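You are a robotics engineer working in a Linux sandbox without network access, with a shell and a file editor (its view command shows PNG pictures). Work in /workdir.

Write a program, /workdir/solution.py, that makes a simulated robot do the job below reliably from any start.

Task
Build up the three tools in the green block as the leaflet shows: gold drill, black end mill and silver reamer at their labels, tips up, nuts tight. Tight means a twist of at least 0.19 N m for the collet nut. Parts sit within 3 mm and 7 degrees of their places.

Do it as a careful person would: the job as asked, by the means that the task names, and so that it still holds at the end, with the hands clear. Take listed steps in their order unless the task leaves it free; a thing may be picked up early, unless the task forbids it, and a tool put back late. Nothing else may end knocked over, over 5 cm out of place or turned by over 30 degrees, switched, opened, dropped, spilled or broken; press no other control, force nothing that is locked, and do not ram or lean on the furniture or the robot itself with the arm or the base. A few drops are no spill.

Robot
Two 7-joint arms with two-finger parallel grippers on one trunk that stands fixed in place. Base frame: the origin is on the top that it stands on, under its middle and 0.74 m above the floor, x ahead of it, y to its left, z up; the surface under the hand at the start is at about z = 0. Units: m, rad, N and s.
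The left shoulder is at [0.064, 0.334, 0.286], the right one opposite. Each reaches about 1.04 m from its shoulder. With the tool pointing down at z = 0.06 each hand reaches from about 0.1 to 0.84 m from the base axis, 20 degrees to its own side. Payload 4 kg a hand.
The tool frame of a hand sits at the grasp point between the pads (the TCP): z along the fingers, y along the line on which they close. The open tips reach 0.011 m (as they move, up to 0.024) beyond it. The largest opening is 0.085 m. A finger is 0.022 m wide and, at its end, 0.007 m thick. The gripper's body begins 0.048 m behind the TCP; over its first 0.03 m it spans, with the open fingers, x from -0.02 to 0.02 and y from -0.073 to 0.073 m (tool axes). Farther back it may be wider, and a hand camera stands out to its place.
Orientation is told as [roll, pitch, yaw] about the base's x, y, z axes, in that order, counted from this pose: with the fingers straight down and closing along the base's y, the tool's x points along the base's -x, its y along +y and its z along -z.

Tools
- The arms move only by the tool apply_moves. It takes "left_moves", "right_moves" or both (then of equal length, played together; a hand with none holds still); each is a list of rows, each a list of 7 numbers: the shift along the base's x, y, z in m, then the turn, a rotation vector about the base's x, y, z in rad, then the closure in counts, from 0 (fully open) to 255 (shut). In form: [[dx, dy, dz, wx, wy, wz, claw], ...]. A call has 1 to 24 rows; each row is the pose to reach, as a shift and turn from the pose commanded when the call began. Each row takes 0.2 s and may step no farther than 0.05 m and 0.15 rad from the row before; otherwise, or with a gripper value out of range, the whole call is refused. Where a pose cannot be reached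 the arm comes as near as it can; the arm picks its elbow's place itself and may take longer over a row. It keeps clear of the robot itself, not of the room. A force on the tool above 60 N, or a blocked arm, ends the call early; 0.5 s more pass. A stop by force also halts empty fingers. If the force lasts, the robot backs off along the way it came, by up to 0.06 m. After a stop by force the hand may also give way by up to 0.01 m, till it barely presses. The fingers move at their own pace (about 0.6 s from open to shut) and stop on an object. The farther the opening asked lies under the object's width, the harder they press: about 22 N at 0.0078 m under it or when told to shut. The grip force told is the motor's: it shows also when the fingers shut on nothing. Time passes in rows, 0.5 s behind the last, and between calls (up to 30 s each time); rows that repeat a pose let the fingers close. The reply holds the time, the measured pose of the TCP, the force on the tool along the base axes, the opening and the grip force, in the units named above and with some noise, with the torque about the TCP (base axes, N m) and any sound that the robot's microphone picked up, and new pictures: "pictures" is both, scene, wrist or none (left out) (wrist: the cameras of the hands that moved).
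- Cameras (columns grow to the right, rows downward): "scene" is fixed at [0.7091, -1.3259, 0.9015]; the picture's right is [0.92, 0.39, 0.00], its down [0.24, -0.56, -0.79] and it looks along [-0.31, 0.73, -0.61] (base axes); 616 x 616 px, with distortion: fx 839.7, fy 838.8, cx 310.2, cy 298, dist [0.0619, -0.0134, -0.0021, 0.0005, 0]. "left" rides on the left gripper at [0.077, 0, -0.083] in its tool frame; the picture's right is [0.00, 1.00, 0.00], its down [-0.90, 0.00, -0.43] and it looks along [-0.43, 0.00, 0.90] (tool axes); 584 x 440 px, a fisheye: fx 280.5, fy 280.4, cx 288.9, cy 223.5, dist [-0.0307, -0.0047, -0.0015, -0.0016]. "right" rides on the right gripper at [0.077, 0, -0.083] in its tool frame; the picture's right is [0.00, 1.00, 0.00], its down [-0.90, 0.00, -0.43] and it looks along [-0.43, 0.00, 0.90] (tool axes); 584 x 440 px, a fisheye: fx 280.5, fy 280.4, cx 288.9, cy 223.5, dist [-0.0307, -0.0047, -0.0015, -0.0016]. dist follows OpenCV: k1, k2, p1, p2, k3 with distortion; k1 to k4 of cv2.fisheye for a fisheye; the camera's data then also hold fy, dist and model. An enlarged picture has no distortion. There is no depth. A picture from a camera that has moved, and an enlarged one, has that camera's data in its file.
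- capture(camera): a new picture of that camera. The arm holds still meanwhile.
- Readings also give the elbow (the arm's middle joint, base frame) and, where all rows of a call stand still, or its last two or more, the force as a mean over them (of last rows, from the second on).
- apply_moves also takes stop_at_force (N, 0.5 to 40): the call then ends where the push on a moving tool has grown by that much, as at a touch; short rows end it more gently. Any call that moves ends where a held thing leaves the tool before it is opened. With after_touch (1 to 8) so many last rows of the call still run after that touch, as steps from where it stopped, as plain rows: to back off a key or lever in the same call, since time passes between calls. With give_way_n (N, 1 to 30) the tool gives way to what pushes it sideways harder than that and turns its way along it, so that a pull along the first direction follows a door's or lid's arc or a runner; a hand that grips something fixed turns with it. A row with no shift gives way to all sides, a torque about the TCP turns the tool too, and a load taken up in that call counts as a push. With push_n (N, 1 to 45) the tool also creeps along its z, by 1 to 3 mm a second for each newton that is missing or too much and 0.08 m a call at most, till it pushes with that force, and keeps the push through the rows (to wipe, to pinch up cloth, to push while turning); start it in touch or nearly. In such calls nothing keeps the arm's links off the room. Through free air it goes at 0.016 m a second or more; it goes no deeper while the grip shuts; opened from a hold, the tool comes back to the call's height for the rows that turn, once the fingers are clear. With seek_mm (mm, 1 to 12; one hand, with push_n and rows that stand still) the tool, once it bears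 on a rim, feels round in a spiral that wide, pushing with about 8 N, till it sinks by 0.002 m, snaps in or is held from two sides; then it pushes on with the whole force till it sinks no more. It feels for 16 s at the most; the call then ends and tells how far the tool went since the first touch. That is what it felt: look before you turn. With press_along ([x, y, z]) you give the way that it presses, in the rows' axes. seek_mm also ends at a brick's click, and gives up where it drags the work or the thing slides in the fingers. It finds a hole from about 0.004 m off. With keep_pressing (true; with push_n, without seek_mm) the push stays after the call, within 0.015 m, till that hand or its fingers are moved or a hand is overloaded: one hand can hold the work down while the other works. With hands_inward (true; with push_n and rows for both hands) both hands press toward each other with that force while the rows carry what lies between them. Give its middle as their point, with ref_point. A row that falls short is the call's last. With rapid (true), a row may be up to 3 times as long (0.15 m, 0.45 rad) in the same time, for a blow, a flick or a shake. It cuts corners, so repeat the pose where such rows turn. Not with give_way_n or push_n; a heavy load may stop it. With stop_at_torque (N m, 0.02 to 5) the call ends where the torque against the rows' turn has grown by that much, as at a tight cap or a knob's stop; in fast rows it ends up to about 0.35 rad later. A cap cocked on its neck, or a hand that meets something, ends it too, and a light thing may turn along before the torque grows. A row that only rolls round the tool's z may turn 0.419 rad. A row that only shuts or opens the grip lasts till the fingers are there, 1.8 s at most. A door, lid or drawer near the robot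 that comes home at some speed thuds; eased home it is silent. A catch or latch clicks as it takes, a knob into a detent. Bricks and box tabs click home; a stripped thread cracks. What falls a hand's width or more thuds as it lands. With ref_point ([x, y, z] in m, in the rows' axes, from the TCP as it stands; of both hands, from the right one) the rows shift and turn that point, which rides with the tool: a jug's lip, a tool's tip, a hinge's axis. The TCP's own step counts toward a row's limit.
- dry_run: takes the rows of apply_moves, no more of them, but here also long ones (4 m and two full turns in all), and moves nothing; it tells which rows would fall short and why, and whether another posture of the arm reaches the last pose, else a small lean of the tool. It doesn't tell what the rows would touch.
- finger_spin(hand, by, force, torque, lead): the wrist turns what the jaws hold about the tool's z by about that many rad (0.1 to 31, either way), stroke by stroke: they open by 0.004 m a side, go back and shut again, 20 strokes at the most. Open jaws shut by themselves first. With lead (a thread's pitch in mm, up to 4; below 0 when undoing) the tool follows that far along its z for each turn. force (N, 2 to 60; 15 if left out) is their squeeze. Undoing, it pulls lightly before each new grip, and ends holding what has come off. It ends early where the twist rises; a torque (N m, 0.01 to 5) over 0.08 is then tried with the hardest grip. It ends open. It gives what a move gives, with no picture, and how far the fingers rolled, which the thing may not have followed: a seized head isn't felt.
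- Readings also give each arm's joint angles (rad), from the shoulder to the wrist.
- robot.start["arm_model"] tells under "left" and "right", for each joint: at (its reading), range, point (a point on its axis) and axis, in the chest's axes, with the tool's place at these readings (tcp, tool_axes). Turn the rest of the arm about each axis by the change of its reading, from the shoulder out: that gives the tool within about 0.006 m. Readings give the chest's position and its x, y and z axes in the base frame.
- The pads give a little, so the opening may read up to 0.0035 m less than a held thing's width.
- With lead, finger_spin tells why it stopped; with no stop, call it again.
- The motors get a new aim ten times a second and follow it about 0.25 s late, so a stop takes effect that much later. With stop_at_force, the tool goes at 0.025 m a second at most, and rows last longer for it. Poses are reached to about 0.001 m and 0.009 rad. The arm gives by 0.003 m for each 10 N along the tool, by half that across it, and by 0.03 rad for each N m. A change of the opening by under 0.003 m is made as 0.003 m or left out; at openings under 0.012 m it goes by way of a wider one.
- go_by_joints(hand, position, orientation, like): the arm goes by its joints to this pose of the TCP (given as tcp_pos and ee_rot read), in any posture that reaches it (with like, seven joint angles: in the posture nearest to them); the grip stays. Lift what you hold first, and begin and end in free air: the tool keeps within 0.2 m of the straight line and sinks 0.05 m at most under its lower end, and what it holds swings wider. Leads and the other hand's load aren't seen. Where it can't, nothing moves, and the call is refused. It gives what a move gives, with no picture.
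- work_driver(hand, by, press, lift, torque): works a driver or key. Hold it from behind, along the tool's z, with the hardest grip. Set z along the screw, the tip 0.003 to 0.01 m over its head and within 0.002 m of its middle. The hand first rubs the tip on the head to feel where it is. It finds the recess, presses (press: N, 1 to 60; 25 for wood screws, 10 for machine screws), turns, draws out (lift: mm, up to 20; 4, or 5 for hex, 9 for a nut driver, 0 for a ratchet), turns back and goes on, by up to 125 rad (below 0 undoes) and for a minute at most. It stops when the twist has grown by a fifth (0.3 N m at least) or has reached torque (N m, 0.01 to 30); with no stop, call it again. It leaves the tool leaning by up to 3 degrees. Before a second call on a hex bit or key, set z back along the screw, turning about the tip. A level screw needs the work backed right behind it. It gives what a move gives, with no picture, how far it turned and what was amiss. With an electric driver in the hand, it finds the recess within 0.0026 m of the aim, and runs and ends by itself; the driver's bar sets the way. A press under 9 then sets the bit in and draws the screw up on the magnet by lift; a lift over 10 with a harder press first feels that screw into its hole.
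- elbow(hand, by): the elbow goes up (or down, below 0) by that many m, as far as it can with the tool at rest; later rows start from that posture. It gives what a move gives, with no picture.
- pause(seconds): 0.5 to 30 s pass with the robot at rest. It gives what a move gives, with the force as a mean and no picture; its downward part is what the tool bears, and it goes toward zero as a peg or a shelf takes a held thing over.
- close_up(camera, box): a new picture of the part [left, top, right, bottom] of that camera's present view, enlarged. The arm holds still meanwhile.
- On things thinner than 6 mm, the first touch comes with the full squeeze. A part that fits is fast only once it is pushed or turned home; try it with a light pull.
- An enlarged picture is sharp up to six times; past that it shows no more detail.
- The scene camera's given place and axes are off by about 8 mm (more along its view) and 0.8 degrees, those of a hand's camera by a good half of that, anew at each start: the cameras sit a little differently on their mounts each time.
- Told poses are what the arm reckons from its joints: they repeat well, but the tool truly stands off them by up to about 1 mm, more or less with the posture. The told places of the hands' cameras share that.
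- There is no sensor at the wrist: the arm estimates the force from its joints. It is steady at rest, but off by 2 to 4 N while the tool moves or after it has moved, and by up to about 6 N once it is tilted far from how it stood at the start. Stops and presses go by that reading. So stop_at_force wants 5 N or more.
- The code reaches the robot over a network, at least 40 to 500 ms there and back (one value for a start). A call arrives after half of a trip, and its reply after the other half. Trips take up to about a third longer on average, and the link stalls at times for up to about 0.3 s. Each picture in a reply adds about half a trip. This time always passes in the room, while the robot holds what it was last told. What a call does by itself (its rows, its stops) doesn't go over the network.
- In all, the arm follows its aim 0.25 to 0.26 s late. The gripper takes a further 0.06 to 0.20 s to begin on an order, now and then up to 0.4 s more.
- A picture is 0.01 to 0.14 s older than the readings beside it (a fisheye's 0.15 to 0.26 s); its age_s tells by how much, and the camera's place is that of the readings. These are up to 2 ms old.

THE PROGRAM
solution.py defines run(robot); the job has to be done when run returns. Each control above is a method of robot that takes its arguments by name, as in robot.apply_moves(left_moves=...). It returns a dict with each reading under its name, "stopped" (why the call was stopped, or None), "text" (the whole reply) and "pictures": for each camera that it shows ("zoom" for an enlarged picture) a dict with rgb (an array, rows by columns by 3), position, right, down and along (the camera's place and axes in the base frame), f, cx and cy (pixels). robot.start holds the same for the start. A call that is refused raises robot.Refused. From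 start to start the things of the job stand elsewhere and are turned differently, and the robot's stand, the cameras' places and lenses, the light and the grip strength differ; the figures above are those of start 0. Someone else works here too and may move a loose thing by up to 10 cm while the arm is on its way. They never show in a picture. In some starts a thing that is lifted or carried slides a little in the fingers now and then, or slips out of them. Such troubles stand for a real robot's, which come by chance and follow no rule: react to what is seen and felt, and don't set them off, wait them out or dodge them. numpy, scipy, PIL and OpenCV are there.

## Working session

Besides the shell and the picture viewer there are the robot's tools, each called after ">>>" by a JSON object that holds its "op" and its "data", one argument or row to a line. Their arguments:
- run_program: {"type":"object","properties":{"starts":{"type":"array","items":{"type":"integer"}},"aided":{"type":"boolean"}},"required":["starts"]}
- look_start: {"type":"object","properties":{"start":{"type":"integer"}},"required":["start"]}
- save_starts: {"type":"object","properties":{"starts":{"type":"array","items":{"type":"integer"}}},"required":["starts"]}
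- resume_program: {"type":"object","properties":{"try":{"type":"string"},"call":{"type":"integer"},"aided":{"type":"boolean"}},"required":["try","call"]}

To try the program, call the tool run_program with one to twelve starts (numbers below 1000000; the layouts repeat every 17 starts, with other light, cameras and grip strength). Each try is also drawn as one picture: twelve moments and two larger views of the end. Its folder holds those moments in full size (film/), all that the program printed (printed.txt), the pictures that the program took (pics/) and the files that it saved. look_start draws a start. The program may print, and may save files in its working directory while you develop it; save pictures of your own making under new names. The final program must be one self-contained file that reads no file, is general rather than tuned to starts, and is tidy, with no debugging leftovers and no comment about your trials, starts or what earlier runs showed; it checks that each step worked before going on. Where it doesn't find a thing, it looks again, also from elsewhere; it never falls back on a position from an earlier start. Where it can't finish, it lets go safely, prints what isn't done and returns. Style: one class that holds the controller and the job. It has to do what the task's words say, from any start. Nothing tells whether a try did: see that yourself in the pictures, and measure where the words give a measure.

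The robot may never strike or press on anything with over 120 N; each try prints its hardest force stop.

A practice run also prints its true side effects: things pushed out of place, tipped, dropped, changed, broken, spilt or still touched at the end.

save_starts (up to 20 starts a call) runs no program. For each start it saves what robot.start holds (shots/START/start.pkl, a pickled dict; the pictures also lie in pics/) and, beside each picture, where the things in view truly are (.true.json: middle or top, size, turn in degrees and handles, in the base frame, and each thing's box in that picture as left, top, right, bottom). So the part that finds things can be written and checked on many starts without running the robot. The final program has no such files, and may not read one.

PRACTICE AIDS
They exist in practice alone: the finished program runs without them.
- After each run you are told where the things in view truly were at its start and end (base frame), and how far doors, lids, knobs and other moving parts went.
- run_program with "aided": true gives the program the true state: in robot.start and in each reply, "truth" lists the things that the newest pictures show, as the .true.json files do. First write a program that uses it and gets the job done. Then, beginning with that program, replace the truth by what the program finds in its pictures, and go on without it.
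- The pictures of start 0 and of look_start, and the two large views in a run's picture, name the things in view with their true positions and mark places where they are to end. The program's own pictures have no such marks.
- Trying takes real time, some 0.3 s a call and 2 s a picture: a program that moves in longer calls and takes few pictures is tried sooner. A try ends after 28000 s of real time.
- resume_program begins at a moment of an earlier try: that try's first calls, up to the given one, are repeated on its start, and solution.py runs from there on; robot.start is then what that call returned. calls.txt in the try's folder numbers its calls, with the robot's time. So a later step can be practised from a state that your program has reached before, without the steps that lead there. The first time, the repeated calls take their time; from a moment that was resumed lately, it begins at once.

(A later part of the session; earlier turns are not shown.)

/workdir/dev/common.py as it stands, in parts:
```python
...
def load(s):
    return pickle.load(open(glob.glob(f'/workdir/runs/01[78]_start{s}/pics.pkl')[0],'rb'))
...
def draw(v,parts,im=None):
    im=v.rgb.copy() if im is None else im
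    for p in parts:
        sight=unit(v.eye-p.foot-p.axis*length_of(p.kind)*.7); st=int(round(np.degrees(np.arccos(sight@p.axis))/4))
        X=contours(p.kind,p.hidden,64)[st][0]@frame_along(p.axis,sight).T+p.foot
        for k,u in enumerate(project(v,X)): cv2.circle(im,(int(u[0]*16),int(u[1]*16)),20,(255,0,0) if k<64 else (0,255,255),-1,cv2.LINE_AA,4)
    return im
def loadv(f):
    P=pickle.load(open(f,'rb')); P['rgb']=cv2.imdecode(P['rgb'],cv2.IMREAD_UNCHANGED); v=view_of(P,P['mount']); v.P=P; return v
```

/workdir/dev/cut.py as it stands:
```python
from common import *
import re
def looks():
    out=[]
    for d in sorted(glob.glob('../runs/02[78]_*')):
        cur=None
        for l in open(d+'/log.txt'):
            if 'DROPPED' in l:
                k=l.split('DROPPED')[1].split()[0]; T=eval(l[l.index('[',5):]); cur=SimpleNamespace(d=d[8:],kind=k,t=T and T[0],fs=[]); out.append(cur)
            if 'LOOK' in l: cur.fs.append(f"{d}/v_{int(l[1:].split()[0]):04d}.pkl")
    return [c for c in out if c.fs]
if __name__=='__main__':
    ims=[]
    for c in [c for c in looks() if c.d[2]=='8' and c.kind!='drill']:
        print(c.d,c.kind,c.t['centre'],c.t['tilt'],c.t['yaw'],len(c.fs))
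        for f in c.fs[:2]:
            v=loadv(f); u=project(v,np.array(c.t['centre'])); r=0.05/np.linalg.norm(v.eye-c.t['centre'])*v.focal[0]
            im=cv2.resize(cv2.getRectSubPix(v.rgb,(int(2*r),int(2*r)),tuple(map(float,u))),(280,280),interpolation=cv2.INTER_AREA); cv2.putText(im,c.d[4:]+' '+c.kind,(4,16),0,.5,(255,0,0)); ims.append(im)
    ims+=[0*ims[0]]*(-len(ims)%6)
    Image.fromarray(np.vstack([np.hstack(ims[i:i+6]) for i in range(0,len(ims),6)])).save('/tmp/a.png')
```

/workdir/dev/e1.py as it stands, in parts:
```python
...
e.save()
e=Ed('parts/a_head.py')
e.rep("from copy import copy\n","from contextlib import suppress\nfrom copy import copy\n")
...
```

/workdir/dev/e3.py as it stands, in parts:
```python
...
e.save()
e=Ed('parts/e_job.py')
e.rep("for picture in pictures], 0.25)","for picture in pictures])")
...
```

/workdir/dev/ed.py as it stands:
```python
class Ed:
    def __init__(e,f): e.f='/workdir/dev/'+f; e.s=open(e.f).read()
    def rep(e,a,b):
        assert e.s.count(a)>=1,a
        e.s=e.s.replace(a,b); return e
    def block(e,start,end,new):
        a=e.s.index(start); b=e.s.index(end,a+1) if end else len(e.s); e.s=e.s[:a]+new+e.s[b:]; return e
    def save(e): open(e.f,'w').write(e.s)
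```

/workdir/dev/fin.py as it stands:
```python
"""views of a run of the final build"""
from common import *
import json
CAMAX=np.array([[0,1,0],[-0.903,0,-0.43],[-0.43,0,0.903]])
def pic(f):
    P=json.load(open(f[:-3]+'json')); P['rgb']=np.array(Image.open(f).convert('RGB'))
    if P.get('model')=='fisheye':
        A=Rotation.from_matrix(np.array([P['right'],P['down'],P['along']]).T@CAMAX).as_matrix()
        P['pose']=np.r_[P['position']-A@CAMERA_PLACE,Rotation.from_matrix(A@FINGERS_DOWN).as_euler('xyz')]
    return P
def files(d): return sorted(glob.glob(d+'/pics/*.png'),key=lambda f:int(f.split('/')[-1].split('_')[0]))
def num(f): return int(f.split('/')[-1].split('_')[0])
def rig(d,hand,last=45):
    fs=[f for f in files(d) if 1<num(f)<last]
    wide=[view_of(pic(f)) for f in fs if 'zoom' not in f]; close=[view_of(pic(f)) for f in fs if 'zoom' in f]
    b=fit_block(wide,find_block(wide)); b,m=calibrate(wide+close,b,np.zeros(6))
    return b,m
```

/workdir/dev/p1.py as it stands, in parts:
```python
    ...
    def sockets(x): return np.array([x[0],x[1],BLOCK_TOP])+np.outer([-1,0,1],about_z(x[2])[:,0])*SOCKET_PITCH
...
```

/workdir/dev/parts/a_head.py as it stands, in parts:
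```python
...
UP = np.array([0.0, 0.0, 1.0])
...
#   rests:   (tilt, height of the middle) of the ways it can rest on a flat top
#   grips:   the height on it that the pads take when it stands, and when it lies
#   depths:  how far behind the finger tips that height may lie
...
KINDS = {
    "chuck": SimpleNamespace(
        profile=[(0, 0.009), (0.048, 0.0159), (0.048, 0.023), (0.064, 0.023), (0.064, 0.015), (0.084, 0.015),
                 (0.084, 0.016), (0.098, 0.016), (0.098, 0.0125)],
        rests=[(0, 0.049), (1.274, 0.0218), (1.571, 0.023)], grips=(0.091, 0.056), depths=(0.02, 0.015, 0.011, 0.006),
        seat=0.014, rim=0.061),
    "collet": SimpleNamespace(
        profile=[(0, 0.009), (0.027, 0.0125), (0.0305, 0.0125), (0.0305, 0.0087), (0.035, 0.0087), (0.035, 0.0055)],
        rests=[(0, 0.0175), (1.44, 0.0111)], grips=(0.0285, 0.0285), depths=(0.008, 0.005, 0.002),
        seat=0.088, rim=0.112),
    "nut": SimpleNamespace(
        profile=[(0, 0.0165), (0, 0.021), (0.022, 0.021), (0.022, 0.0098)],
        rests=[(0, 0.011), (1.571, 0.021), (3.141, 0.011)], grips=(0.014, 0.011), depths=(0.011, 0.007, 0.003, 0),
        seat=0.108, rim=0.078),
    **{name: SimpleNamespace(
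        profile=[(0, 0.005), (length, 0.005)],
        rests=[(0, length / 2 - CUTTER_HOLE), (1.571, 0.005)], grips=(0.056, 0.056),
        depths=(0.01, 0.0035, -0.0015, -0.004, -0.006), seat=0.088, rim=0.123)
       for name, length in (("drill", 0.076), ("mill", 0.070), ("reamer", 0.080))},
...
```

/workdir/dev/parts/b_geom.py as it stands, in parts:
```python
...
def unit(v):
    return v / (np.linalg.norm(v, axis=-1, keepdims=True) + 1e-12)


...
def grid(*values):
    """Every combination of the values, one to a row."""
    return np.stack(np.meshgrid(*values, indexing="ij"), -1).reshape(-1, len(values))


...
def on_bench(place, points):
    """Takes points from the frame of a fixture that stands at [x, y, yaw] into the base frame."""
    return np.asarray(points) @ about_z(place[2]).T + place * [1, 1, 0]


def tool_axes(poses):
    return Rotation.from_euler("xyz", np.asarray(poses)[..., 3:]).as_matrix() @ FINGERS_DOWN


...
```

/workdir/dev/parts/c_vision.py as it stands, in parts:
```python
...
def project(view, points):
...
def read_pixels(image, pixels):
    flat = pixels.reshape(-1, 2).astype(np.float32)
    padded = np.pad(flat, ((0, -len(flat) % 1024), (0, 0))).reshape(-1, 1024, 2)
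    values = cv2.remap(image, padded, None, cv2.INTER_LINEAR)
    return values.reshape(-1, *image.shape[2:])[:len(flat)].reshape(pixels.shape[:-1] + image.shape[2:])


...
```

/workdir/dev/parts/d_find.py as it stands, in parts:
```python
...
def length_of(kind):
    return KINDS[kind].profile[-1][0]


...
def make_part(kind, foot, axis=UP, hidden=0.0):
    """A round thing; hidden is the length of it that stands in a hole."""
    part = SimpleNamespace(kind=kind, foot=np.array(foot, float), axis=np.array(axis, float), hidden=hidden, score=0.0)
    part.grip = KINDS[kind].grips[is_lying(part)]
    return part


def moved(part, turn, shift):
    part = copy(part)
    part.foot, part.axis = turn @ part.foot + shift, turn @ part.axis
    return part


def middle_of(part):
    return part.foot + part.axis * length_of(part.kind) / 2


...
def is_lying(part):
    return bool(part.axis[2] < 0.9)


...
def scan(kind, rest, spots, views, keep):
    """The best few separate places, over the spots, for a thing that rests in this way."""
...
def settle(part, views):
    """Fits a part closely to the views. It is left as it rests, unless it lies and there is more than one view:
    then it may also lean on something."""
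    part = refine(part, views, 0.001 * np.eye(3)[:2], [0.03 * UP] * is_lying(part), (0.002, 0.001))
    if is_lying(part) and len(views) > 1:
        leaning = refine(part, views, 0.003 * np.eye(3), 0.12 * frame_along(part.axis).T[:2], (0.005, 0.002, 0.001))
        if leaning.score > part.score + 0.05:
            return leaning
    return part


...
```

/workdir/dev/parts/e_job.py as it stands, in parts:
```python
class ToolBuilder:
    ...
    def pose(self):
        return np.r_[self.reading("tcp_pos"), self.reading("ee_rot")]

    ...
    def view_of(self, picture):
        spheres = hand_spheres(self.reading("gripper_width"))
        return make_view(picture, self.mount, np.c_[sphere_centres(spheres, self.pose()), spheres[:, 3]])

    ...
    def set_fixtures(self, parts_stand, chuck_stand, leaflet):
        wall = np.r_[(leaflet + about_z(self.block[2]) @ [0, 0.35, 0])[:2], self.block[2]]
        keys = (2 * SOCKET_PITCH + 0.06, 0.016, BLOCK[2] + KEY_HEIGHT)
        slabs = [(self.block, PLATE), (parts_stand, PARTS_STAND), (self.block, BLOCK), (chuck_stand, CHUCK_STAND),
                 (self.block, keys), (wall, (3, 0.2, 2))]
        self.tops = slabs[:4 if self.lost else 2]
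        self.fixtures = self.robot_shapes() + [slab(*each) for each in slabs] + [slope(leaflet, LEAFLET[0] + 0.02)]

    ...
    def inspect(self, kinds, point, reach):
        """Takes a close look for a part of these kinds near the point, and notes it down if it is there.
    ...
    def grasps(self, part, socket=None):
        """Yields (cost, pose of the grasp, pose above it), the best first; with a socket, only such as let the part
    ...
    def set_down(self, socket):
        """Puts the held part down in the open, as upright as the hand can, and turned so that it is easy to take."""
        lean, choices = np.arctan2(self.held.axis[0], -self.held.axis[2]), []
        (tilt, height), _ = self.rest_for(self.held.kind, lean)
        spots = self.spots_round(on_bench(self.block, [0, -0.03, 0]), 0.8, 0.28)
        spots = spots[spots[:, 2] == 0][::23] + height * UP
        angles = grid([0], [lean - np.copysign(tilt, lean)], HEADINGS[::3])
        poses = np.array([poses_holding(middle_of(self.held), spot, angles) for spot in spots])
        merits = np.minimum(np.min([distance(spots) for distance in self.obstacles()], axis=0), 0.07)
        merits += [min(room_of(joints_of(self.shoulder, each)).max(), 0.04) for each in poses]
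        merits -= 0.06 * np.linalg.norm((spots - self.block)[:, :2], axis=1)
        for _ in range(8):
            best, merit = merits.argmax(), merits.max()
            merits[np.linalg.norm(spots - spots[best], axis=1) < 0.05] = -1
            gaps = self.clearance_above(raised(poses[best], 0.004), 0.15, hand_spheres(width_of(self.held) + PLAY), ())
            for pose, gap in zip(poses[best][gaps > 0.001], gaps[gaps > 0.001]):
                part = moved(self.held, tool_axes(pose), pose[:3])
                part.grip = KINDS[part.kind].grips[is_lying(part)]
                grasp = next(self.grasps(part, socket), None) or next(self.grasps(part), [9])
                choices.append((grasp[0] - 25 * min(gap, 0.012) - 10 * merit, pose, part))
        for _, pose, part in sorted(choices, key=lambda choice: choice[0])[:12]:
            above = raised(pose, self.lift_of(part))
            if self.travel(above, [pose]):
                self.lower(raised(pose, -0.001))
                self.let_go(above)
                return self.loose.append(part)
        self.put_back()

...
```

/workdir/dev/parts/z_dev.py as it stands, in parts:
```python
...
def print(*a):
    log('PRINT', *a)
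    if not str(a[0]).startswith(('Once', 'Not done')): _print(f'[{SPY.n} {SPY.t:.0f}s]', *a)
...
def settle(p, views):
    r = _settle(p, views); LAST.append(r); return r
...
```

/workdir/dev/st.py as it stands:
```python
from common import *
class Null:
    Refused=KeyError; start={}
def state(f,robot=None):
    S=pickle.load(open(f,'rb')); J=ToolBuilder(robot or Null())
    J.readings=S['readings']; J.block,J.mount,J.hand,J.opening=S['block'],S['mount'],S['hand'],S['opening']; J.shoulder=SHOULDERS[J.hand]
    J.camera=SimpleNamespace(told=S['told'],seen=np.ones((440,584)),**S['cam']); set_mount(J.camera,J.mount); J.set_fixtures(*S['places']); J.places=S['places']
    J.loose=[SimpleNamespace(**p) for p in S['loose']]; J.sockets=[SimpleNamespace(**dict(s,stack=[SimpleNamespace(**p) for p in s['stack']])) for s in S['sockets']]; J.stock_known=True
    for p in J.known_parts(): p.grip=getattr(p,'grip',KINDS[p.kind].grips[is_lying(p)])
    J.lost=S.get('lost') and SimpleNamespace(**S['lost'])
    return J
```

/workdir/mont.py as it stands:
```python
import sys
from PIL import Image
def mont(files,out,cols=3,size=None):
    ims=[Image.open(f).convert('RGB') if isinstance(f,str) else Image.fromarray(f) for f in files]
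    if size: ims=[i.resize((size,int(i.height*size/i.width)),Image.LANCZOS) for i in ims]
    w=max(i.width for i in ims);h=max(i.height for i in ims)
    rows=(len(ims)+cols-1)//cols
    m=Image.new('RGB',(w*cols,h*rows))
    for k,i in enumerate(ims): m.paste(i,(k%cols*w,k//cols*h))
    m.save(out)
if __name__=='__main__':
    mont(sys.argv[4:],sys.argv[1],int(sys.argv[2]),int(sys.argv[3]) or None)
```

```bash
cd /workdir/dev; cat > f2.py <<'E'
from fin import *
from st import *
d='../runs/030_start37'; b=np.array([0.2967,0.269,3.9279]); m=np.array([-0.0016,0.0016,0.0039,-0.0042,-0.0124,0.0003])
ims=[]
for f in files(d):
    if 'zoom' not in f: continue
    P=json.load(open(f[:-3]+'json')); c=np.array([.337,.59,.018])-P['position']
    loc=np.array([P['right'],P['down'],P['along']])@c; u=loc[:2]/loc[2]*P['f']+[P['cx'],P['cy']]
    if loc[2]>0 and (u>60).all() and (u<560).all():
        v=view_of(pic(f),m); p=settle(make_part('collet',[.337,.59,0]),[v]); print(num(f),round(float(p.score),2),p.foot,np.arccos(unit(-c)[2]).round(2),v.rgb.shape,np.linalg.norm(c).round(2)); 
        if len(ims)<8: ims.append(draw(v,[p]) if len(ims)%2 else v.rgb)
mont(ims,'/tmp/a.png',4,400)
E
python3 f2.py | head -30
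```

```text
126 0.09 [0.3341 0.5904 0.    ] 0.74 (584, 584, 3) 0.27
308 0.0 [0.3398 0.5901 0.    ] 0.99 (584, 584, 3) 0.38
438 0.15 [0.3368 0.5892 0.    ] 0.44 (584, 584, 3) 0.22
440 0.19 [0.3378 0.5904 0.    ] 0.45 (584, 584, 3) 0.21
466 0.25 [0.3372 0.5901 0.    ] 0.45 (584, 584, 3) 0.21
468 0.16 [0.3381 0.5902 0.    ] 0.44 (584, 584, 3) 0.21
591 0.17 [0.3365 0.5891 0.    ] 0.44 (584, 584, 3) 0.22
593 0.12 [0.3371 0.5903 0.    ] 0.45 (584, 584, 3) 0.21
595 0.16 [0.3371 0.5906 0.    ] 0.46 (584, 584, 3) 0.21
616 0.26 [0.3373 0.5902 0.    ] 0.46 (584, 584, 3) 0.22
618 0.13 [0.3378 0.5902 0.    ] 0.44 (584, 584, 3) 0.22
740 0.15 [0.3364 0.59   0.    ] 0.44 (584, 584, 3) 0.22
742 0.16 [0.3379 0.5901 0.    ] 0.45 (584, 584, 3) 0.21
744 0.15 [0.3376 0.59   0.    ] 0.42 (584, 584, 3) 0.21
904 0.15 [0.3381 0.5892 0.    ] 0.43 (584, 584, 3) 0.22
906 0.15 [0.3377 0.5902 0.    ] 0.45 (584, 584, 3) 0.21
924 0.27 [0.3371 0.5901 0.    ] 0.47 (584, 584, 3) 0.22
926 0.13 [0.3383 0.5901 0.    ] 0.44 (584, 584, 3) 0.22
1048 0.13 [0.3375 0.5905 0.    ] 0.44 (584, 584, 3) 0.22
1050 0.16 [0.3367 0.5905 0.    ] 0.45 (584, 584, 3) 0.21
1082 0.16 [0.3378 0.5892 0.    ] 0.43 (584, 584, 3) 0.21
1198 0.15 [0.3367 0.5892 0.    ] 0.43 (584, 584, 3) 0.22
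1200 0.18 [0.3375 0.5903 0.    ] 0.45 (584, 584, 3) 0.21
1221 0.27 [0.3375 0.59   0.    ] 0.46 (584, 584, 3) 0.22
1223 0.12 [0.3381 0.59   0.    ] 0.44 (584, 584, 3) 0.22
1370 0.17 [0.337  0.5892 0.    ] 0.44 (584, 584, 3) 0.22
1373 0.14 [0.3367 0.5896 0.    ] 0.45 (584, 584, 3) 0.21
1375 0.16 [0.3365 0.5898 0.    ] 0.42 (584, 584, 3) 0.21
1423 0.1 [0.3376 0.5903 0.    ] 0.44 (584, 584, 3) 0.22
1425 0.1 [0.3367 0.5908 0.    ] 0.45 (584, 584, 3) 0.21
```

View /tmp/a.png

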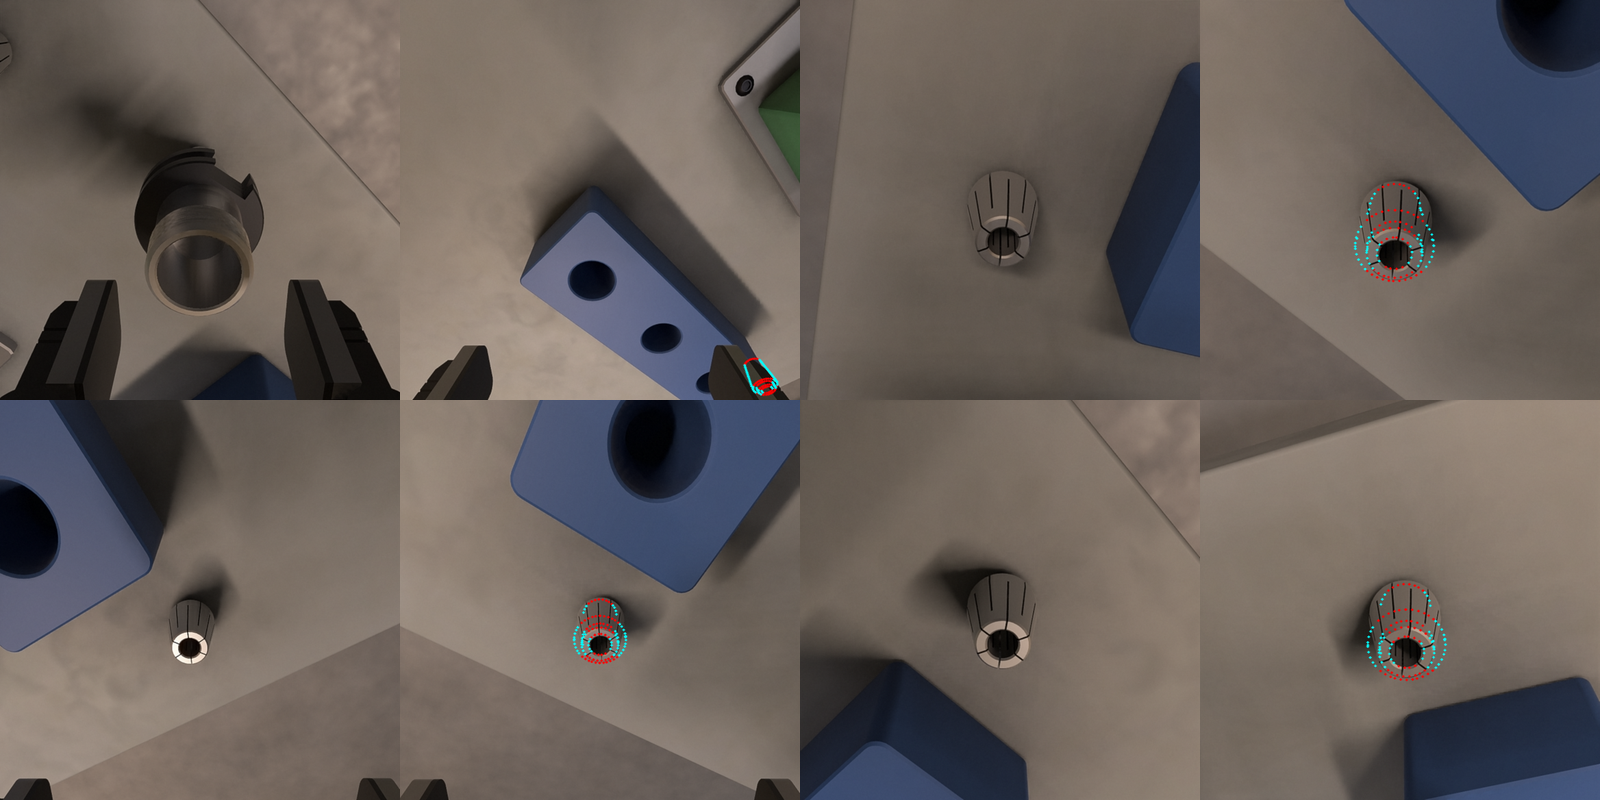

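```bash
cd /workdir/dev; python3 - <<'E'
from ed import Ed
e=Ed('parts/a_head.py')
e.rep("#   grips:   the height on it that the pads take when it stands, and when it lies","#   grips:   the height on it that the pads take when it stands, when it lies and when it is upside down")
e.rep("""        rests=[(0, 0.049), (1.274, 0.0218), (1.571, 0.023)], grips=(0.091, 0.056), depths=(0.02, 0.015, 0.011, 0.006),
        seat=0.014, rim=0.061),""","""        rests=[(0, 0.049), (1.274, 0.0218), (1.571, 0.023), (3.141, 0.049)], grips=(0.091, 0.056, 0.056),
        depths=(0.02, 0.015, 0.011, 0.006), seat=0.014, rim=0.061),""")
e.rep("""        rests=[(0, 0.0175), (1.44, 0.0111)], grips=(0.0285, 0.0285), depths=(0.008, 0.005, 0.002),
        seat=0.088, rim=0.112),""","""        rests=[(0, 0.0175), (1.44, 0.0111), (3.141, 0.0175)], grips=(0.0285, 0.0285, 0.02),
        depths=(0.008, 0.005, 0.002), seat=0.088, rim=0.112),""")
e.rep("""        rests=[(0, 0.011), (1.571, 0.021), (3.141, 0.011)], grips=(0.014, 0.011), depths=(0.011, 0.007, 0.003, 0),
        seat=0.108, rim=0.078),""","""        rests=[(0, 0.011), (1.571, 0.021), (3.141, 0.011)], grips=(0.014, 0.011, 0.01),
        depths=(0.011, 0.007, 0.003, 0), seat=0.108, rim=0.078),""")
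e.rep("grips=(0.056, 0.056),\n","grips=(0.056, 0.056, 0.02),\n").save()
e=Ed('parts/d_find.py')
e.rep('''    part = SimpleNamespace(kind=kind, foot=np.array(foot, float), axis=np.array(axis, float), hidden=hidden, score=0.0)
    part.grip = KINDS[kind].grips[is_lying(part)]
    return part
''','''    return SimpleNamespace(kind=kind, foot=np.array(foot, float), axis=np.array(axis, float), hidden=hidden, score=0.0,
                           grip=KINDS[kind].grips[np.searchsorted([-0.9, 0.9], -axis[2])])
''').save()
e=Ed('parts/e_job.py')
e.rep('''                part = moved(self.held, tool_axes(pose), pose[:3])
                part.grip = KINDS[part.kind].grips[is_lying(part)]
''','''                part = moved(self.held, tool_axes(pose), pose[:3])
                part = make_part(part.kind, part.foot, part.axis)
''').save()
E
cat > f3.py <<'E'
from fin import *
from st import *
d='../runs/030_start37'; b=np.array([0.2967,0.269,3.9279]); m=np.array([-0.0016,0.0016,0.0039,-0.0042,-0.0124,0.0003])
J=state(sorted(glob.glob('../runs/02*_start3/state_*'))[0]); J.block,J.mount=b,m
J.loose=[]; J.lost=make_part('collet',[0,0,0])
for s in J.sockets: s.stack=[make_part('chuck',on_bench(b,[s.x,0,.014]))]
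for s in J.sockets[:2]: s.stack.append(make_part('collet',on_bench(b,[s.x,0,.088])))
known=[make_part('nut',[*p,.024]) for p in ([.002,.126],[.055,.077],[.108,.028])]+[make_part(k,[*p,.006],hidden=.018) for k,p in (('drill',[.094,.12]),('mill',[.147,.071]),('reamer',[.041,.168]))]
J.set_fixtures(np.array([0.094,0.119,7.121]),np.array([0.466,0.492,3.925]),J.places[2])
F={num(f):f for f in files(d)}; ims=[]
def test(ns,point,reach):
    V=[view_of(pic(F[n]),m) for n in ns]; it=iter(V); J.look_at=lambda *a,**k: next(it,None); J.loose=list(known)
    J.inspect(['collet'],np.array(point),reach); p=J.loose[6:]
    print(ns,[(q.foot,q.axis,round(float(q.score),2),q.grip) for q in p]); ims.extend(draw(v,p) for v in V[:2]); return p
if __name__=='__main__':
    p=test([591,593,595],[.337,.59,.017],.012); test([616,618],[.335,.584,.012],.036)
    print(list(F)[-4:]); test(list(F)[-2:],[.354,.41,.025],.012)
    mont(ims,'/tmp/a.png',3,400)
    J.loose=known+p; J.opening=.036
    g=list(islice(J.grasps(p[0]),5)); print(g)
E
python3 f3.py
```

```text
[591, 593, 595] [(array([0.337 , 0.5899, 0.035 ]), array([ 0.0006, -0.    , -1.    ]), 0.51, 0.02)]
[616, 618] [(array([0.3368, 0.59  , 0.035 ]), array([ 0.0006, -0.    , -1.    ]), 0.46, 0.02)]
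[2197, 2203, 2207, 2210]
[2207, 2210] []
[(np.float64(2.0316076346798604), array([ 0.3268,  0.5964,  0.0252,  0.0005, -0.8732, -0.5627]), array([ 0.3268,  0.5964,  0.1377,  0.0005, -0.8732, -0.5627])), (np.float64(2.031642122497325), array([ 0.3281,  0.5981,  0.0252,  0.0006, -0.8731, -0.7374]), array([ 0.328 ,  0.598 ,  0.1377,  0.0006, -0.8731, -0.7374])), (np.float64(2.031735923724252), array([ 0.3375,  0.602 ,  0.0252,  0.0009, -0.8727, -1.6103]), array([ 0.3374,  0.602 ,  0.1378,  0.0009, -0.8727, -1.6103])), (np.float64(2.032533264716373), array([ 0.3354,  0.6019,  0.0252,  0.0009, -0.8728, -1.4357]), array([ 0.3353,  0.6019,  0.1378,  0.0009, -0.8728, -1.4357])), (np.float64(2.032650853517762), array([ 0.3296,  0.5995,  0.0252,  0.0007, -0.873 , -0.912 ]), array([ 0.3296,  0.5995,  0.1377,  0.0007, -0.873 , -0.912 ]))]
```

View /tmp/a.png

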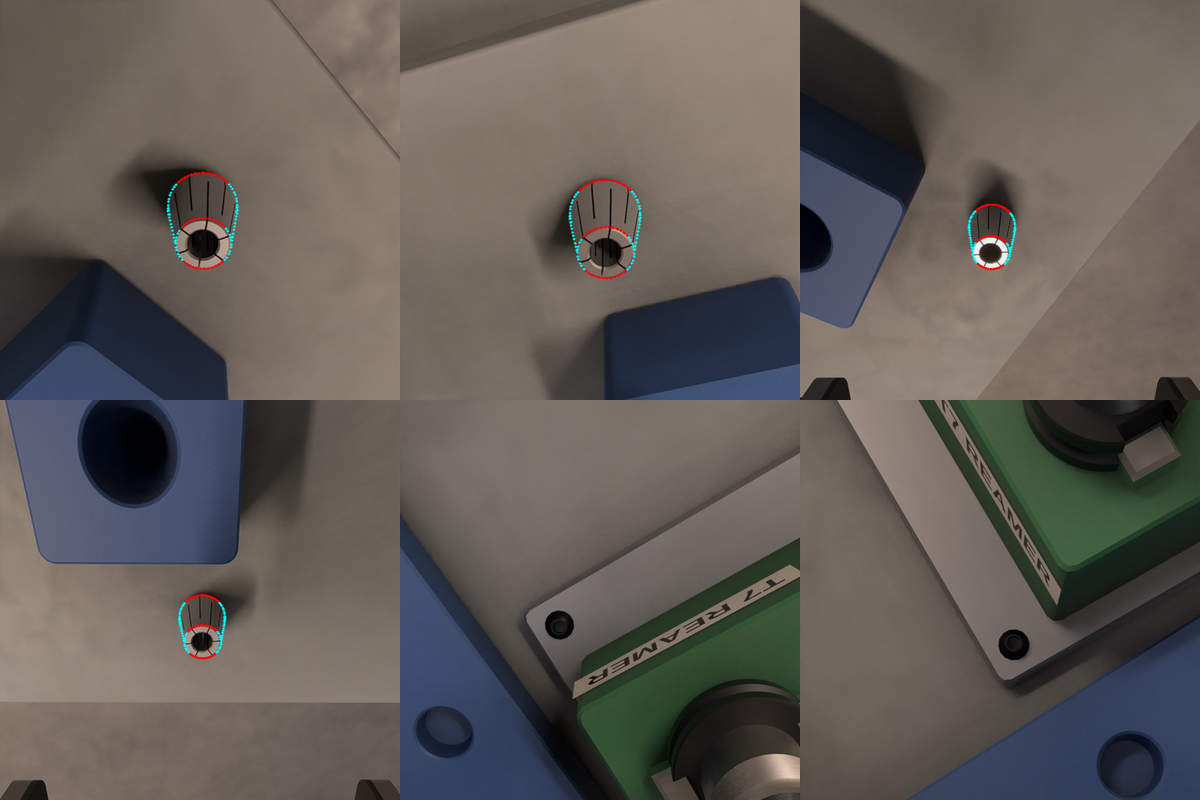

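```bash
cd /workdir/dev; cat > f4.py <<'E'
from f3 import *
def aim(n):
    P=json.load(open(F[n][:-3]+'json')); e=np.array(P['position']); r=np.array([P['right'],P['down'],P['along']]).T@[(292-P['cx'])/P['f'],(292-P['cy'])/P['f'],1]; return e+r*(0.02-e[2])/r[2]
ns=sorted(F)
ends=[ns[i-1] for i in range(1,len(ns)) if 'left' in F[ns[i]] and 'zoom' in F[ns[i-1]] and ns[i]>500]+[ns[-1]]
for n in ends:
    i=ns.index(n); k=[a for a in ns[i-2:i+1] if 'zoom' in F[a] and np.linalg.norm(aim(a)-aim(n))<.03]; print(aim(k[0]),end=' '); c=len(ims); p=test(k,aim(k[0]),.012 if 1 else .036)
    if not p: del ims[c:]
mont(ims[:8],'/tmp/a.png',4,400)
E
python3 f4.py
```

```text
[-0.0905  0.045   0.02  ] [551] []
[0.3955 0.3657 0.02  ] [699] []
[-0.2644 -0.0742  0.02  ] [877] []
[0.3605 0.4123 0.02  ] [995, 997] []
[0.1758 0.1956 0.02  ] [1145, 1153, 1155] []
[0.9303 0.4874 0.02  ] [1349] []
[0.2371 0.1336 0.02  ] [1379, 1383] []
[-0.1383 -0.1891  0.02  ] [1545] []
[-0.0368 -0.1166  0.02  ] [1712] []
[0.2348 0.1347 0.02  ] [1751, 1755] []
[0.2372 0.1341 0.02  ] [1806, 1810] []
[-0.1137 -0.1824  0.02  ] [1997] []
[0.2353 0.1392 0.02  ] [2085, 2089] []
[0.1763 0.2267 0.02  ] [2207, 2210] [(array([0.1825, 0.2279, 0.0146]), array([-0.6299, -0.7687, -0.1114]), 0.35, 0.0285)]
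```

View /tmp/a.png

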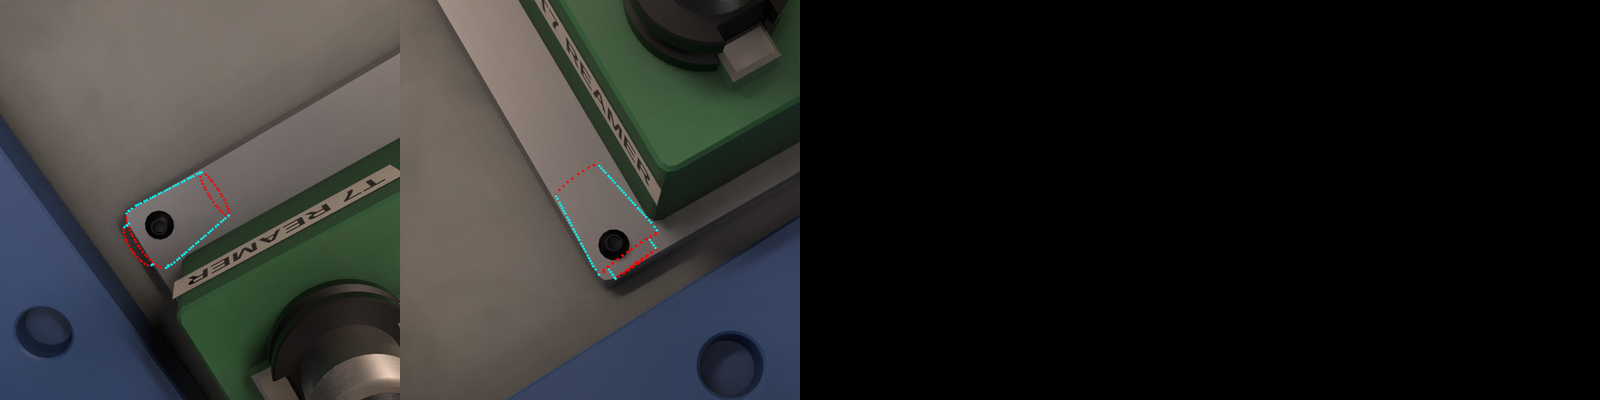

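```bash
cd /workdir/dev; cat > c1.py <<'E'
from cut import *
out=[]
for c in looks():
    if not 60<c.t['tilt']<120: continue
    V=[loadv(f) for f in c.fs]; ctr=np.array(c.t['centre'])
    spots=grid(np.arange(-.012,.013,.003),np.arange(-.012,.013,.003),[0])+ctr*[1,1,0]+(ctr[2]-.005)*UP
    row=[]
    for n in (2,3):
        fits=[settle(p,V[:n]) for p in sorted(scan(c.kind,KINDS[c.kind].rests[1],spots,V[:n],3),key=lambda p:-p.score)]
        p=max(fits,key=lambda p:p.score); row.append((round(float(p.score),2),np.round(1e3*(middle_of(p)-ctr),1)))
    print(c.d,c.kind,c.t['tilt'],ctr,row,flush=True); out.append((c.d,c.kind,c.fs,p))
pickle.dump(out,open('cuts.pkl','wb'))
E
time python3 c1.py
```

```text
027_start1 drill 97 [ 0.421 -0.385  0.009] [(0.55, array([-0.6,  0.4,  0.5])), (0.4, array([-0.3,  0.4, -0.1]))]
027_start12 drill 90 [ 0.389 -0.413  0.005] [(0.61, array([ 2., -2.,  6.])), (0.6, array([ 0.9, -1.3,  4.3]))]
027_start12 mill 82 [ 0.362 -0.435  0.01 ] [(0.63, array([-2.6, -1.8, -5.8])), (0.58, array([-0.4, -0.6,  1. ]))]
027_start13 mill 90 [ 0.419 -0.407  0.005] [(0.66, array([-1. , -0.1,  1.6])), (0.68, array([-1.2,  0.3,  1.2]))]
027_start13 drill 90 [ 0.381 -0.409  0.005] [(0.64, array([-0.7, -0.2,  0. ])), (0.62, array([-0.2, -0.6,  3. ]))]
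027_start3 mill 90 [0.172 0.217 0.013] [(0.67, array([-1.7,  0.7, 10.4])), (0.52, array([-2.5,  0.5, 14.2]))]
027_start3 drill 90 [0.156 0.24  0.005] [(0.69, array([-0.9, -0.8,  3.2])), (0.67, array([-0.9, -0.1,  1.9]))]
028_start0 reamer 90 [ 0.539 -0.386  0.005] [(0.4, array([-0.1,  0.2,  0. ])), (0.41, array([ 1.2, -0.3,  0.5]))]
028_start0 mill 90 [ 0.232 -0.081  0.005] [(0.55, array([-0.4,  0. ,  2.1])), (0.55, array([-0. ,  0.6,  1.6]))]
028_start0 drill 90 [ 0.307 -0.424  0.005] [(0.45, array([-0.2, -0. ,  0. ])), (0.46, array([-0.3,  0. ,  0. ]))]
028_start1 reamer 90 [ 0.472 -0.41   0.005] [(0.37, array([-0.2,  2. ,  0. ])), (0.4, array([ 0. ,  0.7, -0.5]))]
028_start1 mill 90 [ 0.311 -0.403  0.005] [(0.55, array([ 0.7, -0.9,  2. ])), (0.52, array([-0.9,  0.5,  1.2]))]
028_start1 drill 90 [ 0.531 -0.357  0.005] [(0.49, array([0.2, 0.8, 0. ])), (0.47, array([0.2, 0.9, 0. ]))]
028_start14 reamer 90 [ 0.34  -0.097  0.005] [(0.46, array([0.8, 1.9, 6.2])), (0.42, array([ 1.1, -0.9,  3.6]))]
028_start14 drill 90 [ 0.58  -0.371  0.005] [(0.48, array([ 0.2, -0.1,  0. ])), (0.49, array([0.5, 0.1, 0. ]))]
028_start14 mill 90 [ 0.428 -0.467  0.029] [(0.6, array([ 0.9, -0.2,  0. ])), (0.53, array([ 0.9, -0.3,  0. ]))]
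028_start7 mill 90 [0.501 0.332 0.005] [(0.6, array([ 0.3, -0.5,  0.8])), (0.52, array([-1.2, -0.6,  0. ]))]
028_start7 drill 90 [0.147 0.135 0.029] [(0.54, array([-0.3, -0.4,  0. ])), (0.47, array([0.4, 1. , 0. ]))]
028_start7 reamer 90 [0.434 0.153 0.005] [(0.49, array([ 0.2, -0.5,  0. ])), (0.46, array([-0.3,  0.1,  1.5]))]
028_start8 reamer 90 [ 0.546 -0.381  0.005] [(0.5, array([1.3, 2. , 2.6])), (0.49, array([ 1.7,  0.4, -1.6]))]
028_start8 mill 90 [ 0.118 -0.178  0.005] [(0.65, array([1. , 0.6, 0.5])), (0.59, array([0.8, 0.6, 0. ]))]
028_start8 drill 90 [ 0.314 -0.465  0.005] [(0.55, array([2.7, 2.4, 0. ])), (0.47, array([2.7, 2.4, 0. ]))]
real	0m37.429s
user	0m36.860s
sys	0m0.458s
```

```bash
cd /workdir/dev; python3 - <<'E'
from ed import Ed
e=Ed('parts/d_find.py')
e.rep("        if leaning.score > part.score + 0.05:\n","        if leaning.score > part.score + 0.05 and abs(leaning.axis[2] - part.axis[2]) > 0.08:\n").save()
E
python3 c1.py | cut -c1-150 | grep -v "0. \])), (0.[0-9]*, array(\[[^]]* 0. \]))\]"; cat > c2.py <<'E'
from common import *
def strip(p,v):
    L=length_of(p.kind); across=unit(np.cross(p.axis,v.eye-p.foot))
    s,h=np.meshgrid(np.linspace(-.006,.006,49),np.linspace(-.005,L+.005,340),indexing='ij')
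    return read_pixels(cv2.GaussianBlur(v.rgb,(0,0),.7),project(v,p.foot+h[...,None]*p.axis+s[...,None]*across))
if __name__=='__main__':
    rows=[]
    for i,(d,k,fs,p) in enumerate(pickle.load(open('cuts.pkl','rb'))):
        im=np.hstack([strip(p,loadv(f)) for f in fs]); im=(255*(im/255.)**.6).astype(np.uint8); im=np.pad(im,((0,3),(30,0),(0,0))); cv2.putText(im,str(i),(2,30),0,.6,(255,255,0)); rows.append(im)
    Image.fromarray(np.vstack(rows)).save('/tmp/a.png')
E
python3 c2.py
```

```text
027_start1 drill 97 [ 0.421 -0.385  0.009] [(0.49, array([-2.2,  0.8,  0. ])), (0.4, array([-0.3,  0.4, -0.1]))]
027_start12 drill 90 [ 0.389 -0.413  0.005] [(0.61, array([ 2., -2.,  6.])), (0.6, array([ 0.9, -1.3,  4.3]))]
027_start12 mill 82 [ 0.362 -0.435  0.01 ] [(0.53, array([2.4, 7.2, 9.9])), (0.58, array([-0.4, -0.6,  1. ]))]
027_start13 drill 90 [ 0.381 -0.409  0.005] [(0.64, array([-0.7, -0.2,  0. ])), (0.62, array([-0.2, -0.6,  3. ]))]
027_start3 mill 90 [0.172 0.217 0.013] [(0.67, array([-1.7,  0.7, 10.4])), (0.52, array([-2.5,  0.5, 14.2]))]
027_start3 drill 90 [0.156 0.24  0.005] [(0.69, array([-0.9, -0.8,  3.2])), (0.65, array([-0.7,  0.2,  0. ]))]
028_start1 mill 90 [ 0.311 -0.403  0.005] [(0.55, array([ 0.7, -0.9,  2. ])), (0.5, array([-0.6,  0.8,  0. ]))]
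028_start14 reamer 90 [ 0.34  -0.097  0.005] [(0.46, array([0.8, 1.9, 6.2])), (0.42, array([ 1.1, -0.9,  3.6]))]
```

View /tmp/a.png

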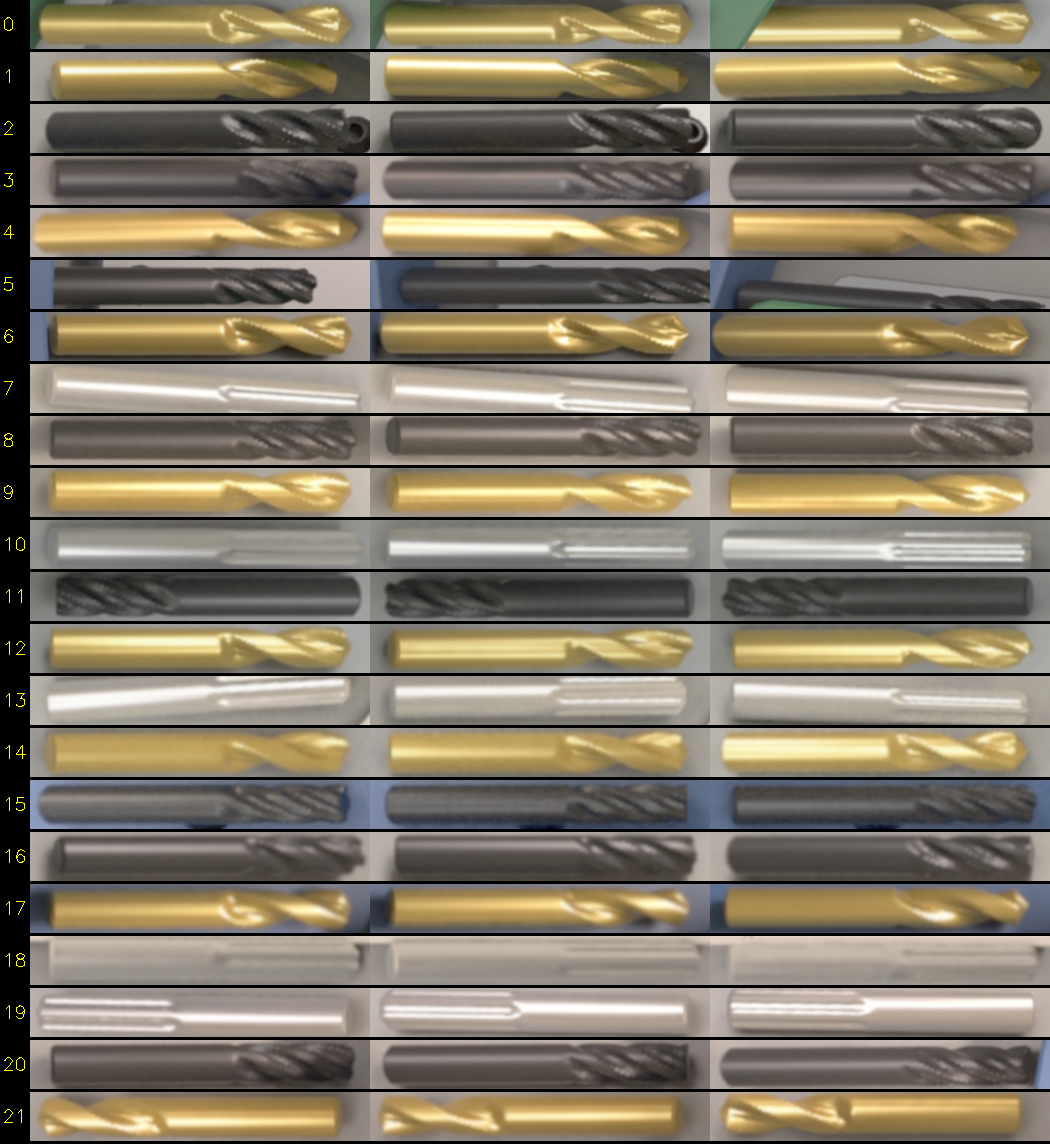

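```bash
cd /workdir/dev; cat > c3.py <<'E'
from common import *
def flutes(p,v,mode):
    across=unit(np.cross(p.axis,v.eye-p.foot)); L=length_of(p.kind)
    h,s=grid(np.linspace(.1,.9,120)*L,np.linspace(-.004,.004,17)).T
    g=np.log(cv2.GaussianBlur(v.rgb,(0,0),1).mean(-1,dtype=np.float32)+20)
    S=read_pixels(g,project(v,p.foot+np.outer(h,p.axis)+np.outer(s,across))).reshape(120,17)
    if mode==0: E=((S[6:]-S[:-6])**2).mean(1)
    if mode==1: E=(np.diff(S,2,axis=1)**2).mean(1)
    if mode==2: D=np.diff(S,axis=1); E=((D[8:]-D[:-8])**2).mean(1)
    if mode==3: D=np.diff(S,2,axis=1); E=((D[10:]-D[:-10])**2).mean(1)
    n=len(E)//2; return np.log(E[-n:].mean()/E[:n].mean())
for i,(d,k,fs,p) in enumerate(pickle.load(open('cuts.pkl','rb'))):
    V=[loadv(f) for f in fs]; sg=-1 if i in (11,19,21) else 1
    print(i,k,p.axis[2].round(2),*[np.round([sg*flutes(p,v,m) for v in V],1) for m in range(4)])
E
python3 c3.py
```

```text
0 drill -0.1 [4.8 4.6 2.5] [1.  0.8 0.3] [5.1 5.4 3.5] [4.8 5.1 4.1]
1 drill 0.13 [5.7 5.3 5.3] [0.7 1.5 2. ] [5.5 5.1 5.2] [5.1 4.9 4.8]
2 mill 0.1 [6.  5.5 5.8] [2.5 1.7 1.1] [5.5 5.1 5.6] [4.6 4.3 4.9]
3 mill -0.0 [5.1 5.8 5.4] [0.7 1.2 1.6] [4.9 6.1 5.7] [4.3 5.6 5.1]
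4 drill 0.1 [4.9 4.8 4.1] [1.5 1.  0.8] [5.  4.7 4.3] [4.7 4.2 3.9]
5 mill 0.19 [5.3 4.9 0.4] [1.7 1.5 0.5] [4.3 4.3 0.9] [4.  4.1 0.9]
6 drill -0.0 [6.8 6.7 3. ] [1.6 0.8 1.1] [6.8 6.3 4.1] [6.  5.4 4.2]
7 reamer -0.0 [1.6 1.2 1.8] [1.2 1.2 1.5] [2.  1.5 1.8] [2.4 1.5 1.7]
8 mill -0.0 [5.  5.5 5.7] [1.9 0.9 1.3] [5.1 5.2 5.4] [4.5 4.4 4.6]
9 drill -0.0 [4.8 4.9 4.4] [0.5 0.3 1. ] [5.1 4.9 4.6] [4.7 4.5 4.3]
10 reamer -0.0 [2.1 3.9 1.9] [-0.7  0.7  1.3] [2.9 3.7 2.1] [2.3 3.1 2.1]
11 mill -0.0 [5.7 4.2 4.3] [0.8 1.1 1.7] [5.9 4.7 4.3] [5.1 4.1 3.8]
12 drill -0.0 [5.1 5.3 4.7] [0.3 0.  0.6] [5.8 5.3 5.6] [5.2 4.2 5.2]
13 reamer 0.11 [1.  3.1 2.1] [0.9 0.9 0.8] [1.  3.1 2.2] [0.9 3.  2.3]
14 drill -0.0 [4.5 4.2 5.3] [1.7 0.8 0.5] [4.2 4.7 4.9] [3.6 4.3 4.2]
15 mill -0.0 [4.6 3.9 3.4] [0.9 1.  0.5] [4.8 4.3 3.1] [4.  3.6 2.5]
16 mill -0.0 [6.  5.7 6.4] [-0.2  0.8  2.3] [5.6 5.9 6.2] [4.5 5.  5.1]
17 drill -0.0 [5.  5.1 7. ] [1.2 1.3 3.4] [5.6 5.4 6.6] [5.1 5.1 5.5]
18 reamer -0.0 [2.8 2.9 1.8] [2.1 2.2 1.8] [2.8 3.  2. ] [2.3 2.8 2.2]
19 reamer -0.0 [4.4 4.  4.7] [1.4 1.1 1.7] [4.2 4.3 3.9] [3.9 4.  3.4]
20 mill -0.0 [5.9 6.5 6.3] [1.4 0.7 0.6] [5.5 5.9 5.9] [4.7 5.2 5.3]
21 drill -0.0 [4.5 4.4 5. ] [0.3 0.1 0.9] [5.1 4.9 4.5] [4.8 4.4 4.4]
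```

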